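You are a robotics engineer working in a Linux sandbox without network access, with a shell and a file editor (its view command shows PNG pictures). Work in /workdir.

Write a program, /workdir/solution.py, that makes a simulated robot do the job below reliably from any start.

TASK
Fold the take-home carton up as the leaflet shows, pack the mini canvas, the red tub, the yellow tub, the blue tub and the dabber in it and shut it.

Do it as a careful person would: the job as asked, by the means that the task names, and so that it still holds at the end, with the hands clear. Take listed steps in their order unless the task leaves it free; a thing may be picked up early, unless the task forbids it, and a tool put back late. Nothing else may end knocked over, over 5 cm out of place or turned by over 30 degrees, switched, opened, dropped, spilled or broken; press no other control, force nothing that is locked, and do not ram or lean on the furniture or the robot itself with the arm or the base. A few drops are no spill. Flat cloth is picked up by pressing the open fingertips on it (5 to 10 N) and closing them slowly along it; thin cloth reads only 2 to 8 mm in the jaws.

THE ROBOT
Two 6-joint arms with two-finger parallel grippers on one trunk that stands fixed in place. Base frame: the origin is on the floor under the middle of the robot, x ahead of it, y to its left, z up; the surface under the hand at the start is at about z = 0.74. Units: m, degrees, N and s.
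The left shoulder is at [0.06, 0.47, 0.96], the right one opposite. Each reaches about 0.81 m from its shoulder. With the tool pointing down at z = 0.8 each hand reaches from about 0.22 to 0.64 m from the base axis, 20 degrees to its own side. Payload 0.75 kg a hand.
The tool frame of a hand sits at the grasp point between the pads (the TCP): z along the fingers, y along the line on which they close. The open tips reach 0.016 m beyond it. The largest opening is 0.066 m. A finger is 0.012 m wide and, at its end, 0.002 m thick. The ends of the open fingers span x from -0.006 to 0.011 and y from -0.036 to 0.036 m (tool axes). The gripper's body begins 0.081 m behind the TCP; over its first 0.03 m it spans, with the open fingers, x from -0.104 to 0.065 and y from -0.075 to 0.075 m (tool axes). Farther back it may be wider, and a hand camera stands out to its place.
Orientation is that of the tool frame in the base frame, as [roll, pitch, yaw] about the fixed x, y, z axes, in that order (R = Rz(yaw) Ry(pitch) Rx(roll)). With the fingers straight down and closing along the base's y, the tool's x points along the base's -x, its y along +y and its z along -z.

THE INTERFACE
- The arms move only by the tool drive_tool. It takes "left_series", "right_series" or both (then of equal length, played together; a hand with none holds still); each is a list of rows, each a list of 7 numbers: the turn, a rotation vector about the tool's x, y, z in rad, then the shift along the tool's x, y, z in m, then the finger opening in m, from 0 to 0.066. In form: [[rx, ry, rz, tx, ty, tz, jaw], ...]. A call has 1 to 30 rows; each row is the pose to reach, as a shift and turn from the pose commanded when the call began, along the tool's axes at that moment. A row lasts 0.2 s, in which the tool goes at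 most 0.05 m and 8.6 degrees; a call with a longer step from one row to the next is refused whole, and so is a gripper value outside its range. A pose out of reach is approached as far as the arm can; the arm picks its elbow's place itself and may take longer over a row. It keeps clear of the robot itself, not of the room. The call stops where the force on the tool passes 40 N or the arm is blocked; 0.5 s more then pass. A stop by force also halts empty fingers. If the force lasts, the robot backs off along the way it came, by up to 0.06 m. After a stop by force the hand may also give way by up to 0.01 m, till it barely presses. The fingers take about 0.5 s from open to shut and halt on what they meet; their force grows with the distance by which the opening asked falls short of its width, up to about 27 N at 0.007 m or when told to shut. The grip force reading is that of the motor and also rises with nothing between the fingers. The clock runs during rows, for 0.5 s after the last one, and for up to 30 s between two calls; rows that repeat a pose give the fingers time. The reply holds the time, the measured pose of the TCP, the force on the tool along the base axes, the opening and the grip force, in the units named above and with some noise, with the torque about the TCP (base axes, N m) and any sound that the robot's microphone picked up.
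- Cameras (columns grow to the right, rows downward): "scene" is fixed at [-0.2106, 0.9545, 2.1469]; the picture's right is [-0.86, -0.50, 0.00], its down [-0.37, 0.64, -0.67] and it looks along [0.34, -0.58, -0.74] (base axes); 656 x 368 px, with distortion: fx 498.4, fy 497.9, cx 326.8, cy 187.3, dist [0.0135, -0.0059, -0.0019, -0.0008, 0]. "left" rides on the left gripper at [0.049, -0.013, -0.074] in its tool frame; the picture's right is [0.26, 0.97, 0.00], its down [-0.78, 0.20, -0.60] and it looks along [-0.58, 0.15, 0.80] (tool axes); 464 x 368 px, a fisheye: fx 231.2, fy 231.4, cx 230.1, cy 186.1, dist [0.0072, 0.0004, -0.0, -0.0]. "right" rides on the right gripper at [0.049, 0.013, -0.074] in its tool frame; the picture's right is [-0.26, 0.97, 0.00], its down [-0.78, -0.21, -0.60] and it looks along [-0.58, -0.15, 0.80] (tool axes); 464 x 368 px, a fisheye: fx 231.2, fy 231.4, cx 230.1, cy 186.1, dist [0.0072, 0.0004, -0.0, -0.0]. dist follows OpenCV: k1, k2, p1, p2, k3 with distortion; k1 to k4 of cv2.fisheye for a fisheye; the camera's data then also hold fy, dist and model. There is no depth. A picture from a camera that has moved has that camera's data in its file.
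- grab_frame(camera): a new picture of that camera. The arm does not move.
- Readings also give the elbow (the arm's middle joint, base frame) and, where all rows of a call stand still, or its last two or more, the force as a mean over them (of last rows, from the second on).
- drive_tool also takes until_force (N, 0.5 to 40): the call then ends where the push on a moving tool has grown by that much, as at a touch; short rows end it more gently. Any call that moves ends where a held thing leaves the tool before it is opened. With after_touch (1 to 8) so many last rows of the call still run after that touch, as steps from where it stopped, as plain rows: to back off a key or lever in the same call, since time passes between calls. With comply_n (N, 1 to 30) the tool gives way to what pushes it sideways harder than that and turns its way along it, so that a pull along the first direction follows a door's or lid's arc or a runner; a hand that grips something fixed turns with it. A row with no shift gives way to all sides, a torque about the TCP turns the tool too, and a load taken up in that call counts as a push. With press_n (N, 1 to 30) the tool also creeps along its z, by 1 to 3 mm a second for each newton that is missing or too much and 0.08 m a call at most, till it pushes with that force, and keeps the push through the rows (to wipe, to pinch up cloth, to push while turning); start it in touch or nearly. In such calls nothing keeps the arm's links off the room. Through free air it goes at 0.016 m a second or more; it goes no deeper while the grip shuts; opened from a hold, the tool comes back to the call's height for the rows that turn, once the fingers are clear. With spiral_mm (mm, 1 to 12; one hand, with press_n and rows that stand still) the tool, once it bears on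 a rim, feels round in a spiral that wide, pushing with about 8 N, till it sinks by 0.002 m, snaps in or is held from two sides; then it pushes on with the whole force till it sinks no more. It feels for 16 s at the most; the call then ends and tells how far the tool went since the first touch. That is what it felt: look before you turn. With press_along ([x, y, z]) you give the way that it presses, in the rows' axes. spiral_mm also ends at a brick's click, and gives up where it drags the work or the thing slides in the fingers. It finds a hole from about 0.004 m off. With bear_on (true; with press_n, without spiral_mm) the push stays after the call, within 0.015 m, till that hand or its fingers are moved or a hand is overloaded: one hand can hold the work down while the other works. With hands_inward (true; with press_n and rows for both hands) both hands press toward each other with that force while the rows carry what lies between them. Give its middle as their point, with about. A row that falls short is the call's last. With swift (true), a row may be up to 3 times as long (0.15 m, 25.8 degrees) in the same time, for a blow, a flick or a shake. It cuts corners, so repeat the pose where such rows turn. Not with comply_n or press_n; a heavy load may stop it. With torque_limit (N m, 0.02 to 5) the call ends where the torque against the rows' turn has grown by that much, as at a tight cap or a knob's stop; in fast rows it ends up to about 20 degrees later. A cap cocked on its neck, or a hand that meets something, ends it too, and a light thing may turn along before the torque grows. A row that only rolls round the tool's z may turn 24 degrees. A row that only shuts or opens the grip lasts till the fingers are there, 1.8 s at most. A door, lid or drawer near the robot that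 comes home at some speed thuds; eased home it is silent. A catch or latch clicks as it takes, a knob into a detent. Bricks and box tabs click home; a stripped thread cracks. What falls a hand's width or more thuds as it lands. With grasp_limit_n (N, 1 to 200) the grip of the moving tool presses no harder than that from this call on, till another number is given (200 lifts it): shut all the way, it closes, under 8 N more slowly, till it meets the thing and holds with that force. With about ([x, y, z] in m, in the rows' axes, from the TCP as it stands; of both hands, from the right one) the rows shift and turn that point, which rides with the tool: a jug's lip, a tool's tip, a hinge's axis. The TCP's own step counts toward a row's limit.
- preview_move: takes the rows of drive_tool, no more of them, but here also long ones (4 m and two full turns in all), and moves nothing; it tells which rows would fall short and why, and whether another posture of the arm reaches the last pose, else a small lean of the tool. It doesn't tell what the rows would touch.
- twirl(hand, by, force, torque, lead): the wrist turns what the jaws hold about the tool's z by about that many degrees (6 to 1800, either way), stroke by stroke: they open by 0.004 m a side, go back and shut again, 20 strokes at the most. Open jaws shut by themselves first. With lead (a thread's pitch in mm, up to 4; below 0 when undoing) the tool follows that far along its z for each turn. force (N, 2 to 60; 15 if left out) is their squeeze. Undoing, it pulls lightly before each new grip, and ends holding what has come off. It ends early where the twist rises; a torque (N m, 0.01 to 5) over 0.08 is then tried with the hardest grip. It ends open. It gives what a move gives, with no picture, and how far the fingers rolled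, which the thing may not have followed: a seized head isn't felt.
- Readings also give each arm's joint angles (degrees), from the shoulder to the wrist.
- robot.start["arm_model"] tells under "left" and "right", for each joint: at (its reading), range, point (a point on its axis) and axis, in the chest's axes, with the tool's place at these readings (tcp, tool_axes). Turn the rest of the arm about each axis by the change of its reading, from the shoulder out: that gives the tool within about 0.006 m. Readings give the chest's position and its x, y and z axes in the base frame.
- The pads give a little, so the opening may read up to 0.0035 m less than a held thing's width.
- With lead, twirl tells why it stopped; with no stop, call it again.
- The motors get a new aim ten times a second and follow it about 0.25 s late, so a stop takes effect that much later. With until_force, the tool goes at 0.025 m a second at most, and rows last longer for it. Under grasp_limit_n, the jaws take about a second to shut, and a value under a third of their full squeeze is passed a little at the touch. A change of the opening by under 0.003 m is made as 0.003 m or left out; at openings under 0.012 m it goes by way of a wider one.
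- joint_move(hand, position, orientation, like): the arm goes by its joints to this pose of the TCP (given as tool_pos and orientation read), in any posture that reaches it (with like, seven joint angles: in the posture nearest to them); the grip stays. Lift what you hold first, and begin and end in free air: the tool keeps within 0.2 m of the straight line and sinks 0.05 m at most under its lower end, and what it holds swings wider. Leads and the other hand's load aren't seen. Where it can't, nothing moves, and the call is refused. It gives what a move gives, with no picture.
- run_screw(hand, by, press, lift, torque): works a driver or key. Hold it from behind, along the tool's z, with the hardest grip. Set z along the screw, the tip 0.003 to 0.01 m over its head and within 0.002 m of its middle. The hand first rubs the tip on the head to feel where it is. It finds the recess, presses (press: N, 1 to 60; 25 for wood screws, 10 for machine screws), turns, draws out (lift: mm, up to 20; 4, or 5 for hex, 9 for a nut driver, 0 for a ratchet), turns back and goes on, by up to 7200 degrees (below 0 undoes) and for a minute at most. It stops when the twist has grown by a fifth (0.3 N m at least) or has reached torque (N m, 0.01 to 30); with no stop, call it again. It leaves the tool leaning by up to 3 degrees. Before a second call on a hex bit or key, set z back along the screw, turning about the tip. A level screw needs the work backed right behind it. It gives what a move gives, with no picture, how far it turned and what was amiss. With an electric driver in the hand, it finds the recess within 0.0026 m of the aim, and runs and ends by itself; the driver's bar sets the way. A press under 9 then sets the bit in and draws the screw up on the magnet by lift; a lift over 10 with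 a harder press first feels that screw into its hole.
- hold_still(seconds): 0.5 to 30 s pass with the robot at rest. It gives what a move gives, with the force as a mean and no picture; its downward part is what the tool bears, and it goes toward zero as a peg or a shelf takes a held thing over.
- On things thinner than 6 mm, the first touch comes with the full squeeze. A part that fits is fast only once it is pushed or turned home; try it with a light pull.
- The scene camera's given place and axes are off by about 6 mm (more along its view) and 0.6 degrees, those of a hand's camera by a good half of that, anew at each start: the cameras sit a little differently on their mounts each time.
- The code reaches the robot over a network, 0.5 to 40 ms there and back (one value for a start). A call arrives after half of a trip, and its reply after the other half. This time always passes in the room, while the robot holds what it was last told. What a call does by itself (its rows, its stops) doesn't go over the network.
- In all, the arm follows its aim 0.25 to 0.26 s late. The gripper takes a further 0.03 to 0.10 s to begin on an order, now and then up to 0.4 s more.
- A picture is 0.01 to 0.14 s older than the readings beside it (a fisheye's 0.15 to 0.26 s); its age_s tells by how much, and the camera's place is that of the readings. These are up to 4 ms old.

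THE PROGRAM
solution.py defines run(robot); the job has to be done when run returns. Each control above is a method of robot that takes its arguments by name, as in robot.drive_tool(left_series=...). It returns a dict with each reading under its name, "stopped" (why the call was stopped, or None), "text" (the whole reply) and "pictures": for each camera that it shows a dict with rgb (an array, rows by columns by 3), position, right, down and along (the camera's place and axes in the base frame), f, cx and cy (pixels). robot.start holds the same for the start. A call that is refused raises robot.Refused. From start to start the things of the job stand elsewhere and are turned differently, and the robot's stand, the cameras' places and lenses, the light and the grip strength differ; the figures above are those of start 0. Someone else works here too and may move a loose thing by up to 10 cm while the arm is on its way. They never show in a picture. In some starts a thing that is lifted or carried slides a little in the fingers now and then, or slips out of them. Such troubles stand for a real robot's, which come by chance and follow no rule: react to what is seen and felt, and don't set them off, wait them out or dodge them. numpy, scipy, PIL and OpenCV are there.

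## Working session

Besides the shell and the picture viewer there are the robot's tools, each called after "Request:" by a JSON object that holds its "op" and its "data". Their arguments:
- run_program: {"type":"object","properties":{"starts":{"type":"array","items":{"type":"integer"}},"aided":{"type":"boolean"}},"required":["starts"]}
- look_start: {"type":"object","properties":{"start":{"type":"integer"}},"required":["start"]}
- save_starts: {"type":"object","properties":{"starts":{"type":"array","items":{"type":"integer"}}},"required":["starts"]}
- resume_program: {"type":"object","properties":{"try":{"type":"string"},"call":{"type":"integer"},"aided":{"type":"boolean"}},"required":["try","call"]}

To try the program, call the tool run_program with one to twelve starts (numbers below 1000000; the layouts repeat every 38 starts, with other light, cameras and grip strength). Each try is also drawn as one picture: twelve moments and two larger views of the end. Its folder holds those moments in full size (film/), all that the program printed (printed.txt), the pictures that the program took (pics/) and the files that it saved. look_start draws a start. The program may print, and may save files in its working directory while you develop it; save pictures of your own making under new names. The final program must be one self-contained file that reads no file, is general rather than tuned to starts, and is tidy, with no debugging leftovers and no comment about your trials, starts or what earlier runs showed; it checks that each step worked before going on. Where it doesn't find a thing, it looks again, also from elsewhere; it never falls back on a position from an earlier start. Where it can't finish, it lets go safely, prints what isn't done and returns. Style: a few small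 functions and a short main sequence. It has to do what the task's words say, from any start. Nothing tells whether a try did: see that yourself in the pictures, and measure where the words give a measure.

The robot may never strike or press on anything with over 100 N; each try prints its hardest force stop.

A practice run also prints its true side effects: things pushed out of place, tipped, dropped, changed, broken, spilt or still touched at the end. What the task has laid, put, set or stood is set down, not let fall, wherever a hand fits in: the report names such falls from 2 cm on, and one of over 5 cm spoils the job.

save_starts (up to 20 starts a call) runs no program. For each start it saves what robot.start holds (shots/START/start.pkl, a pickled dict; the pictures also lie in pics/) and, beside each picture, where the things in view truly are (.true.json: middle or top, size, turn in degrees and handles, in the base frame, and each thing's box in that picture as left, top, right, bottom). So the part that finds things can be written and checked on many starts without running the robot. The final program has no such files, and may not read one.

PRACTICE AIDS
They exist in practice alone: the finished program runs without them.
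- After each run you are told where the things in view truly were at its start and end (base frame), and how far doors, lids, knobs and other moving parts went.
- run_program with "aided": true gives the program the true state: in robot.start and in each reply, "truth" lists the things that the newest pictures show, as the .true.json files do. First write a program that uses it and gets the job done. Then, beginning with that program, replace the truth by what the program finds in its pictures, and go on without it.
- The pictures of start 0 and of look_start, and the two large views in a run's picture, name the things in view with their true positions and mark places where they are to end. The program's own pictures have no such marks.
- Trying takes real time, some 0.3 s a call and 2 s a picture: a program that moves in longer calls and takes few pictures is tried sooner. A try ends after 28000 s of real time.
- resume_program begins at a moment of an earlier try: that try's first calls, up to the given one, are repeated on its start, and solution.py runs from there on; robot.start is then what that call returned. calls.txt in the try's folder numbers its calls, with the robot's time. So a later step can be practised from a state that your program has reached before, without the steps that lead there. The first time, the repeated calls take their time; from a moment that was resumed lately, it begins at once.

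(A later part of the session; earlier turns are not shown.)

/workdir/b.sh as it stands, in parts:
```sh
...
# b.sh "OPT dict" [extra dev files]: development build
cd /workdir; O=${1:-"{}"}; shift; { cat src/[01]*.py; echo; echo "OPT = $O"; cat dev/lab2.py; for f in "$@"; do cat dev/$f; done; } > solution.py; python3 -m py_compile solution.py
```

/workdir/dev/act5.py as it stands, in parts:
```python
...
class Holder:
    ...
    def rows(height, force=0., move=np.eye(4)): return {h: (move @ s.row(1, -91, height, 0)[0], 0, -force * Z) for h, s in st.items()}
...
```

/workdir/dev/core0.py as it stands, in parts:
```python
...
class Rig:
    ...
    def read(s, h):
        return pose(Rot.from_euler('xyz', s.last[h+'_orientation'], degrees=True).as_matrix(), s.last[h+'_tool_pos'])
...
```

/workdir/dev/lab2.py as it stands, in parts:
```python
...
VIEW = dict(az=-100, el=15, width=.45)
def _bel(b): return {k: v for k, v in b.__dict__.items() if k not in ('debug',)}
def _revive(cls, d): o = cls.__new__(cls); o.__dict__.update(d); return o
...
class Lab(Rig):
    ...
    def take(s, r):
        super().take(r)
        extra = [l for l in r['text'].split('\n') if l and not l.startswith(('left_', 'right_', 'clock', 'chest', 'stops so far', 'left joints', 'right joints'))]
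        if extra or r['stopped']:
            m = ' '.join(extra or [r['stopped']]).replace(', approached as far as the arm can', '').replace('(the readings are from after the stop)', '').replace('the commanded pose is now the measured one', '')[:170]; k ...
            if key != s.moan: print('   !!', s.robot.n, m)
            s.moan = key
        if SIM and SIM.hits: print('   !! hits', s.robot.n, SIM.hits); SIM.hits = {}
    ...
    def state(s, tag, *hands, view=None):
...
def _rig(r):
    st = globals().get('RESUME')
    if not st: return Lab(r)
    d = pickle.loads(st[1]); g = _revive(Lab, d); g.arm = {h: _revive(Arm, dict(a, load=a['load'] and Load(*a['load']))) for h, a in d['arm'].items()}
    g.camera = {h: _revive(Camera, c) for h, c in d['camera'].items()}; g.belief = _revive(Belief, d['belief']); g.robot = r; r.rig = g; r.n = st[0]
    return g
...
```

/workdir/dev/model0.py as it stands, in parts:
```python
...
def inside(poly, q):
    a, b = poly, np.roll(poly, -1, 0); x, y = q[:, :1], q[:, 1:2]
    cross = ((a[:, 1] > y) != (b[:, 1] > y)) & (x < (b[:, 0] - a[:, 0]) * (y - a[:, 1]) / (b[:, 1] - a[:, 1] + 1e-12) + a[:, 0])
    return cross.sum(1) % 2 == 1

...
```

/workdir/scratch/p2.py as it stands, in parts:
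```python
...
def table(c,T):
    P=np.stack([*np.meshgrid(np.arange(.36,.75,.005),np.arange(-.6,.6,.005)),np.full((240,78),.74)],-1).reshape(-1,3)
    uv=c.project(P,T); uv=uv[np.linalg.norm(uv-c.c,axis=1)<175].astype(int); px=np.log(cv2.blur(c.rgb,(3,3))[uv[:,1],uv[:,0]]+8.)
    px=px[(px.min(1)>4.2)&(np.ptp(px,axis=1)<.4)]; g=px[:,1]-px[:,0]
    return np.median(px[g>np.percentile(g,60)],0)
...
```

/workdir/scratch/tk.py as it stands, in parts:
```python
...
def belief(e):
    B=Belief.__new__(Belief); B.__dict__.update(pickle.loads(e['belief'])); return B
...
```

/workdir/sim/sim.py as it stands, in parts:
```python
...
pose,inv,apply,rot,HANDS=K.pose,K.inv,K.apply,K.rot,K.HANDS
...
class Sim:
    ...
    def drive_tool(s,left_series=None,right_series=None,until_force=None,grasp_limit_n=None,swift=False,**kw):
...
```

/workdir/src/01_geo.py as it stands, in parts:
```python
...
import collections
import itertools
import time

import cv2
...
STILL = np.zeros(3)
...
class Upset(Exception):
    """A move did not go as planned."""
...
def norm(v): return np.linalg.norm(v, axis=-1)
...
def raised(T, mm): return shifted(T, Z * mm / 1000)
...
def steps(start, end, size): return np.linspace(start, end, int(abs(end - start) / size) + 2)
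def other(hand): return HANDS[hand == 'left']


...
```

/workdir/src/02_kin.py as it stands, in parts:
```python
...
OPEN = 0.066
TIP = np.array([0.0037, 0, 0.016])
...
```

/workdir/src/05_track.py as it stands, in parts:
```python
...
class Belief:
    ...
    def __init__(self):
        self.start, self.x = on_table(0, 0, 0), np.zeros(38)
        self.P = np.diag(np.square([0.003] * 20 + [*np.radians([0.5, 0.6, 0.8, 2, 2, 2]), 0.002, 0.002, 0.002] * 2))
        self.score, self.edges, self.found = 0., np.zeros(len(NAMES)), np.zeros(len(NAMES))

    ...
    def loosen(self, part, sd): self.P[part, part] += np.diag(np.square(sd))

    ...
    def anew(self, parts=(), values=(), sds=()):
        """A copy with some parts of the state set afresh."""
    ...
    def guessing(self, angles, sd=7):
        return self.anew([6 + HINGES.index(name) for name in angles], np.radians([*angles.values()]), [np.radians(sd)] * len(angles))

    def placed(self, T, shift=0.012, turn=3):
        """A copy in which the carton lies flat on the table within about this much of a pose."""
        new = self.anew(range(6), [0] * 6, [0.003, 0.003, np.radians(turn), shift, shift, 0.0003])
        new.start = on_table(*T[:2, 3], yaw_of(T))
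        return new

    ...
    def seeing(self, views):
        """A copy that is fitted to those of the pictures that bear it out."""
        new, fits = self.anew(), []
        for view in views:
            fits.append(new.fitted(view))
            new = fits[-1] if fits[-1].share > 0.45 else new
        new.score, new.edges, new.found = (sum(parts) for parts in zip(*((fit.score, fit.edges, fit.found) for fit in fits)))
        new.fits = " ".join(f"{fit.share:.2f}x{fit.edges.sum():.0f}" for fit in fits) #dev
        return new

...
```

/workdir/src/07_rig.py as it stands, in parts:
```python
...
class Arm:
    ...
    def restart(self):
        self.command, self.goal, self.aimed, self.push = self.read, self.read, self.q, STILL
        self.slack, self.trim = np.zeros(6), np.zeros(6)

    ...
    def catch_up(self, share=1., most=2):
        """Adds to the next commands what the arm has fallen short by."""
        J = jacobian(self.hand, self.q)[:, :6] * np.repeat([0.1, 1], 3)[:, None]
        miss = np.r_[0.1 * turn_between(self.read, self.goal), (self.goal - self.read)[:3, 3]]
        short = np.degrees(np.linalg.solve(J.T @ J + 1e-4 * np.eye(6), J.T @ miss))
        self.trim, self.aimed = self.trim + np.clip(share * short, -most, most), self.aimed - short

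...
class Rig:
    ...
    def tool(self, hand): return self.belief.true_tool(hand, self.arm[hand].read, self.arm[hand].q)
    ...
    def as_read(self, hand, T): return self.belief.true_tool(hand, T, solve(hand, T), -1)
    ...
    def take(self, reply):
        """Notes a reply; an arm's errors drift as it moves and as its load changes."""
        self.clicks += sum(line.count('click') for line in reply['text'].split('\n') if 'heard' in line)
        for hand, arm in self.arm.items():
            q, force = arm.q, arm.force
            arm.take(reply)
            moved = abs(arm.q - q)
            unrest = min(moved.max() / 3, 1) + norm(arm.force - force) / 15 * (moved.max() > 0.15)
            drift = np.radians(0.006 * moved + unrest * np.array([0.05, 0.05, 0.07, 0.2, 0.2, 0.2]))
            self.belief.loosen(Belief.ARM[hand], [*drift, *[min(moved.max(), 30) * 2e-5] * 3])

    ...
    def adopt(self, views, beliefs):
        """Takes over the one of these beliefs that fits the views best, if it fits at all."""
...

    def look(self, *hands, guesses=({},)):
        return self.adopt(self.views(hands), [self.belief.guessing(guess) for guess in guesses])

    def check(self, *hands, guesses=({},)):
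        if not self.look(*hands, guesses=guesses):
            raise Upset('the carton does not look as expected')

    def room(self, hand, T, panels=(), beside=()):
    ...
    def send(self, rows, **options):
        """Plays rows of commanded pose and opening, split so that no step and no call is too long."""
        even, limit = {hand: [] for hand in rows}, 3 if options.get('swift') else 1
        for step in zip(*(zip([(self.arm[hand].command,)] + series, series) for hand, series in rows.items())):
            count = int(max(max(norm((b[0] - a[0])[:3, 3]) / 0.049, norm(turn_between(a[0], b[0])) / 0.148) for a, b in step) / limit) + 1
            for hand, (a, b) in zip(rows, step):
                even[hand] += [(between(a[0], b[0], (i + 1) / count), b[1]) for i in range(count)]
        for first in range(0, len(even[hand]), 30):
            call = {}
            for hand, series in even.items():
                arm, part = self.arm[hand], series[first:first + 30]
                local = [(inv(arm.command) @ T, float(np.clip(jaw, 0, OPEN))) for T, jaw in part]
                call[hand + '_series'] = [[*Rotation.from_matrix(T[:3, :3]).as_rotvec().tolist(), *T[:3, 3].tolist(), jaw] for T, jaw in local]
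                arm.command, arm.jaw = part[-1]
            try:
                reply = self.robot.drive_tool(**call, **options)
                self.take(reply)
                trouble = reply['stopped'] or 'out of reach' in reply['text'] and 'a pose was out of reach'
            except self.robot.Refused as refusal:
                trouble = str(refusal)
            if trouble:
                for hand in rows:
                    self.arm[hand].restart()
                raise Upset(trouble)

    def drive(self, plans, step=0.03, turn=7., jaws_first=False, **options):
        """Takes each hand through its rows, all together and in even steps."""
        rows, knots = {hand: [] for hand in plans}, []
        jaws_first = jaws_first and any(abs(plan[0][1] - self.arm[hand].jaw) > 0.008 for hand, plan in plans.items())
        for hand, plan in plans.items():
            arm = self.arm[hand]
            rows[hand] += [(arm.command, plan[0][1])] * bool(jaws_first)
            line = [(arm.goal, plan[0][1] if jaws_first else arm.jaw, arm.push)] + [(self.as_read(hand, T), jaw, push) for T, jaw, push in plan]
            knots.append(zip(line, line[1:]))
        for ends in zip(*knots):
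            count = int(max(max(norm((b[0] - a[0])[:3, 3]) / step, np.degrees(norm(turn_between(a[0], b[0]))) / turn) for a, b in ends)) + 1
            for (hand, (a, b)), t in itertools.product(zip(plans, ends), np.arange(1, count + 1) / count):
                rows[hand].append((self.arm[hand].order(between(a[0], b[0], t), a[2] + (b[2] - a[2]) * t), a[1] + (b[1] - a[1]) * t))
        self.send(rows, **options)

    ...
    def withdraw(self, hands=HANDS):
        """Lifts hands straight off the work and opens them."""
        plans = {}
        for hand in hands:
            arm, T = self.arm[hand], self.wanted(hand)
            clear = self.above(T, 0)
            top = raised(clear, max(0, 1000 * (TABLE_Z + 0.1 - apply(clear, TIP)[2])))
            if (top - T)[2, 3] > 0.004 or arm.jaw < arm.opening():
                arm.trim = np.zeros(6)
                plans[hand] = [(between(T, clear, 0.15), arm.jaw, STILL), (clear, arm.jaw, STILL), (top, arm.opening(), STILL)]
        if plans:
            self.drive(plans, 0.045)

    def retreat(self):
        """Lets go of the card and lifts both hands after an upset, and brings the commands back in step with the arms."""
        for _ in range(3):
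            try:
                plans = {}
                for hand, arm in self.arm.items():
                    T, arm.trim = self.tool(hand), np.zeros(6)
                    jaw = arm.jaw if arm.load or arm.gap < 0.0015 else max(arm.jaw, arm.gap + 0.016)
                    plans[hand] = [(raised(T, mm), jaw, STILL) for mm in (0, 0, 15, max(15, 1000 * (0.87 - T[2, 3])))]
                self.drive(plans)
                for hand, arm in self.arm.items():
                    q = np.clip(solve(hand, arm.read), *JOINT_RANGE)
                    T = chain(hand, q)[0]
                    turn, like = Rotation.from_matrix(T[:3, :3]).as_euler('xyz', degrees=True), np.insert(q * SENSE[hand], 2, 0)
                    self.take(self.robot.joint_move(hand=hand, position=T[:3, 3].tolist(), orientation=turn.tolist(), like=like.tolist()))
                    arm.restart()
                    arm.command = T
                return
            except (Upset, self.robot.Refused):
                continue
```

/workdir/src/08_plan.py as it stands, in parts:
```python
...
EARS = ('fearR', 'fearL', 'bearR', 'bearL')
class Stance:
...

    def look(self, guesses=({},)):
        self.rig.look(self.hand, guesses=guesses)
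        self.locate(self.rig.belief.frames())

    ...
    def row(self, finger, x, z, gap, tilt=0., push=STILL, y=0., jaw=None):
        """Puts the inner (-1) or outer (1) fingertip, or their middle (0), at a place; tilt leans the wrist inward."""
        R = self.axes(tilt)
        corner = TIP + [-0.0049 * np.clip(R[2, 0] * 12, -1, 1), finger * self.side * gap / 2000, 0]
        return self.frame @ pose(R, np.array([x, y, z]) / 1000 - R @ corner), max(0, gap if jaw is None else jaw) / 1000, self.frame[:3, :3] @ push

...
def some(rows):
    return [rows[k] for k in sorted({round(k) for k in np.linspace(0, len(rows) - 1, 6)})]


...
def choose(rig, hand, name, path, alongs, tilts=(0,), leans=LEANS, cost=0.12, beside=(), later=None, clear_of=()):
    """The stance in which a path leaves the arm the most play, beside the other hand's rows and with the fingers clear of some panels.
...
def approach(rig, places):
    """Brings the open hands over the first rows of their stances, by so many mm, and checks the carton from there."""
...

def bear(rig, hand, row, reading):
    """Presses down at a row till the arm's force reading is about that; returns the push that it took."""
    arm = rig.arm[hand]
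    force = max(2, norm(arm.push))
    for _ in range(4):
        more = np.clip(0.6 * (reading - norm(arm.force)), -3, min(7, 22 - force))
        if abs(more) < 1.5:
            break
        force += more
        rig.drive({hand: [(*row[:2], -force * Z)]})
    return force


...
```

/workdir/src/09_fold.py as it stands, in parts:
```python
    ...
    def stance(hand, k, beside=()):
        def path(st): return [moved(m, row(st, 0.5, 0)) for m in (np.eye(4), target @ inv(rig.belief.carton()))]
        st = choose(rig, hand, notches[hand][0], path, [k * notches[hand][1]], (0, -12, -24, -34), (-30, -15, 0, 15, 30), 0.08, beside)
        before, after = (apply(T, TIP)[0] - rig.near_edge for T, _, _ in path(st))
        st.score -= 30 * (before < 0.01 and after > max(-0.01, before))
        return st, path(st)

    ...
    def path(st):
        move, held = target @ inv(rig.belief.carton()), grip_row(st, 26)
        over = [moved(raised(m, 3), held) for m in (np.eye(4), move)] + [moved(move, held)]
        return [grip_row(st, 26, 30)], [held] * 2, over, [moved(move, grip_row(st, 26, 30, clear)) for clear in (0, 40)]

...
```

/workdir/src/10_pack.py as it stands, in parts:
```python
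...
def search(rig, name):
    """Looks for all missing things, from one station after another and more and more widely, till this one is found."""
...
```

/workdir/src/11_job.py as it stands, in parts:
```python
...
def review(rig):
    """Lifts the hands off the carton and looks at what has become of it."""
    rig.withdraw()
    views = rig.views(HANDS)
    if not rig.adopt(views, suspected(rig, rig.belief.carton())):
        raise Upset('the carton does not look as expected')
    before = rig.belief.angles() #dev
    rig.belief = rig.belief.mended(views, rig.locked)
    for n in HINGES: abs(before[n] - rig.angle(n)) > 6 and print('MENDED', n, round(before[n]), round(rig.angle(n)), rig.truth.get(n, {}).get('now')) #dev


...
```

```bash
cd /workdir; python3 - <<'PY'
import re
def sub(fn, a, b, n=1):
    s=open(fn).read(); assert s.count(a)>=1, (fn,a[:60]); open(fn,'w').write(s.replace(a,b) if n==0 else s.replace(a,b,n))
sub('src/01_geo.py','import itertools\n','import itertools\nimport re\n')
sub('src/05_track.py','''    def placed(self''','''    def jostled(self, shift):
        """A copy in which the carton may have been pushed by about this much."""
        new = self.anew()
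        new.loosen(slice(2, 5), [5 * shift, shift, shift])
        return new

    def placed(self''')
f='src/07_rig.py'
sub(f,'''    def look(self, *hands, guesses=({},)):
        return self.adopt(self.views(hands), [self.belief.guessing(guess) for guess in guesses])

    def check(self, *hands, guesses=({},)):
        if not self.look(*hands, guesses=guesses):
            raise Upset('the carton does not look as expected')
''','''    def check(self, *hands, guesses=({},), shift=0.002):
        """Looks at the carton, which may have been pushed by about shift, and will only go on if it is recognised."""
        views = self.views(hands)
        for doubt in (shift, 0.01 + shift):
            self.adopt(views, [self.belief.jostled(doubt).guessing(guess) for guess in guesses])
            if self.belief.views is views and self.belief.share > 0.65:
                break
        if self.belief.views is not views:
            raise Upset('the carton does not look as expected')
''')
sub('src/05_track.py',"self.score, self.edges, self.found = 0., np","self.views, self.score, self.edges, self.found = None, 0., np")
sub('src/05_track.py',"        new.score, new.edges, new.found = (sum(","        new.views = views\n        new.score, new.edges, new.found = (sum(")
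sub('dev/lab2.py',"k not in ('debug',)}","k not in ('debug', 'views')}")
sub('dev/lab2.py',"g.belief = _revive(Belief, d['belief']);","g.belief = _revive(Belief, dict(d['belief'], views=None));")
s=open(f).read()
a=s.index("        for first in range(0, len(even[hand]), 30):"); b=s.index("    def drive(self")
s=s[:a]+'''        while even[hand]:
            done = self.play({hand: series[:30] for hand, series in even.items()}, options)
            rest = {hand: series[done:] for hand, series in even.items()}
            if done < min(30, len(even[hand])):
                return self.send(rest, **options)
            even = rest

    def play(self, rows, options):
        """Makes one call and returns how many rows it took. Card that slips from the fingers ends a call, but is no upset."""
        call = {}
        for hand, series in rows.items():
            arm = self.arm[hand]
            local = [(inv(arm.command) @ T, float(np.clip(jaw, 0, OPEN))) for T, jaw in series]
            call[hand + '_series'] = [[*Rotation.from_matrix(T[:3, :3]).as_rotvec().tolist(), *T[:3, 3].tolist(), jaw] for T, jaw in local]
        try:
            reply = self.robot.drive_tool(**call, **options)
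        except self.robot.Refused as refusal:
            raise Upset(refusal) from None
        self.take(reply)
        slipped = re.search(r'row (\\d+).*left the tool', reply['stopped'] or '')
        for hand, series in rows.items():
            arm = self.arm[hand]
            arm.command, arm.jaw = arm.read if slipped else series[-1][0], series[-1][1]
        if slipped and not any(arm.load for arm in self.arm.values()):
            return int(slipped[1]) - 1
        if reply['stopped'] or 'out of reach' in reply['text']:
            for hand in rows:
                self.arm[hand].restart()
            raise Upset(reply['stopped'] or 'a pose was out of reach')
        return len(series)

'''+s[b:]
s=s.replace('''"""Takes each hand through its rows, all together and in even steps."""''','''"""Takes each hand through its rows, all together and in even steps. In a row without a pose the hand stays."""''')
s=s.replace('''            line = [(arm.goal, plan[0][1] if jaws_first else arm.jaw, arm.push)] + [(self.as_read(hand, T), jaw, push) for T, jaw, push in plan]
''','''            line = [(arm.goal, plan[0][1] if jaws_first else arm.jaw, arm.push)]
            line += [(arm.goal if T is None else self.as_read(hand, T), jaw, push) for T, jaw, push in plan]
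''')
a=s.index("                plans = {}\n                for hand, arm in self.arm.items():\n                    T, arm.trim"); b=s.index("                for hand, arm in self.arm.items():\n                    q = np.clip(solve")
s=s[:a]+'''                for hand in sorted(HANDS, key=lambda hand: -apply(self.tool(hand), TIP)[2]):
                    arm, T = self.arm[hand], self.tool(hand)
                    jaw = arm.jaw if arm.load or arm.gap < 0.0015 else max(arm.jaw, arm.gap + 0.016)
                    arm.trim = np.zeros(6)
                    self.drive({hand: [(raised(T, mm), jaw, STILL) for mm in (0, 0, 15, max(15, 1000 * (0.87 - T[2, 3])))]})
'''+s[b:]
s=s.replace('"""Lets go of the card and lifts both hands after an upset, and brings','"""Lets go of the card and lifts one hand after the other after an upset, and brings')
open(f,'w').write(s)

f='src/08_plan.py'
sub(f,'''    def look(self, guesses=({},)):
        self.rig.look(self.hand, guesses=guesses)
''','''    def look(self, **doubts):
        self.rig.check(self.hand, **doubts)
''')
s=open(f).read()
a=s.index("def bear(")
s=s[:a]+'''def bear(rig, hand, reading):
    """Presses down where a hand stands till the arm's force reading is about that."""
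    arm = rig.arm[hand]
    for _ in range(4):
        force = max(2, norm(arm.push))
        more = np.clip(0.6 * (reading - norm(arm.force)), -3, min(7, 22 - force))
        if abs(more) < 1.5:
            break
        rig.drive({hand: [(None, arm.jaw, -(force + more) * Z)]})


class Team:
    """One hand works at a crease while the shut fingertips of the other hold the carton down on the table.
    hold gives a crease, places along it and a distance inside it for that hand."""

    def __init__(self, rig, hand, name, path, alongs, hold, hold_tilts=(0, 15, -15, 30, -30, 42, -42), later=None, **ranges):
        self.rig, self.hand, self.arm, self.force = rig, hand, rig.arm[hand], 0.
        self.inside = hold[2] if callable(hold[2]) else lambda stance: hold[2]

        def spot(stance): return [stance.row(1, -self.inside(stance), 0, 0)]
        def worker(beside): return choose(rig, hand, name, path, alongs, beside=beside, later=later, **ranges)
        def holder(beside): return choose(rig, other(hand), hold[0], spot, hold[1], hold_tilts, (-42, -30, -15, 0, 15, 30, 42), 0.03, beside, later, EARS)

        self.holder = holder(some(path(worker(()))))
        for _ in range(2):
            self.worker = worker(spot(self.holder))
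            self.holder = holder(some(path(self.worker)))
            if self.worker.score > 5:
                break
        self.score = min(self.worker.score, self.holder.score, 500 * (apply(self.held()[0], TIP)[0] - rig.near_edge - 0.006))

    def held(self, height=0., force=0.):
        return self.holder.row(1, -self.inside(self.holder), height, 0, push=-force * Z)

    def begin(self, row, height=40, reading=25):
        """Brings the working hand over its first row, presses the carton down and looks where that has left it."""
        rig, hand = self.rig, self.holder.hand
        approach(rig, {self.worker: (row, height), self.holder: (self.held(), 65)})
        rig.drive({hand: [self.held(35), self.held(8), self.held(0, 4)]}, jaws_first=True, grasp_limit_n=200)
        if (rig.tool(hand) - self.held()[0])[2, 3] > 0.009:
            raise Upset('the holding hand has landed on an edge')
        bear(rig, hand, reading)
        self.force = norm(rig.arm[hand].push)
        self.worker.look(shift=0.006)

    def work(self, rows, every=99, tag='', **options):
        """Drives the working hand under load, so many rows at a time, and braces the carton against it."""
        for k in range(0, len(rows), every):
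            if k and norm(self.arm.force) < 22:
                self.arm.catch_up(0.7, 3)
            part = rows[k:k + every]
            braced = [(None, 0, -self.force * Z - 0.55 * row[2] * [1, 1, 0]) for row in part]
            self.rig.drive({self.hand: part, self.holder.hand: braced}, **options)
            if tag: self.rig.state(tag, self.hand, self.holder.hand) #dev
        self.arm.trim = np.zeros(6)
'''
open(f,'w').write(s)
sub('src/11_job.py',"    rig.withdraw()\n    views = rig.views(HANDS)","    for hand in sorted(HANDS, key=lambda hand: norm(rig.arm[hand].push)):\n        rig.withdraw([hand])\n    views = rig.views(HANDS)")
PY
grep -n "stopped" sim/sim.py | cut -c1-200 | head; grep -n "\.look(\|bear(" src/*.py
```

```text
140:    def reply(s,stopped,text=''):
141:        r=dict(stopped=stopped,text=text,clock=round(s.d.time,2),pictures={},truth=s.truth())
166:        F0={h:s.wrench(h)[:3] for h in ser}; stopped=None; text=''
182:                        if np.linalg.norm(F)>40 and np.linalg.norm(F)>np.linalg.norm(F0[h]): stopped='force'
183:                        if until_force and np.linalg.norm(d)>1e-6 and -(F-F0[h])@d/np.linalg.norm(d)>until_force: stopped='touch'
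184:                if stopped: break
185:            if stopped: break
187:        if stopped:
189:        s.wait(.5); return s.reply(stopped,text)
src/08_plan.py:94:def bear(rig, hand, reading):
src/08_plan.py:135:        bear(rig, hand, reading)
src/08_plan.py:137:        self.worker.look(shift=0.006)
src/09_fold.py:118:    st.look()
src/09_fold.py:295:    st.look(rig.outcomes)
src/09_fold.py:299:        bear(rig, st.hand, astride(48, 0), 30)
src/09_fold.py:372:        rig.look('right', guesses=[dict(lid=lid + more, flap=rest) for more in (-14, -6, 2, 9)])
```

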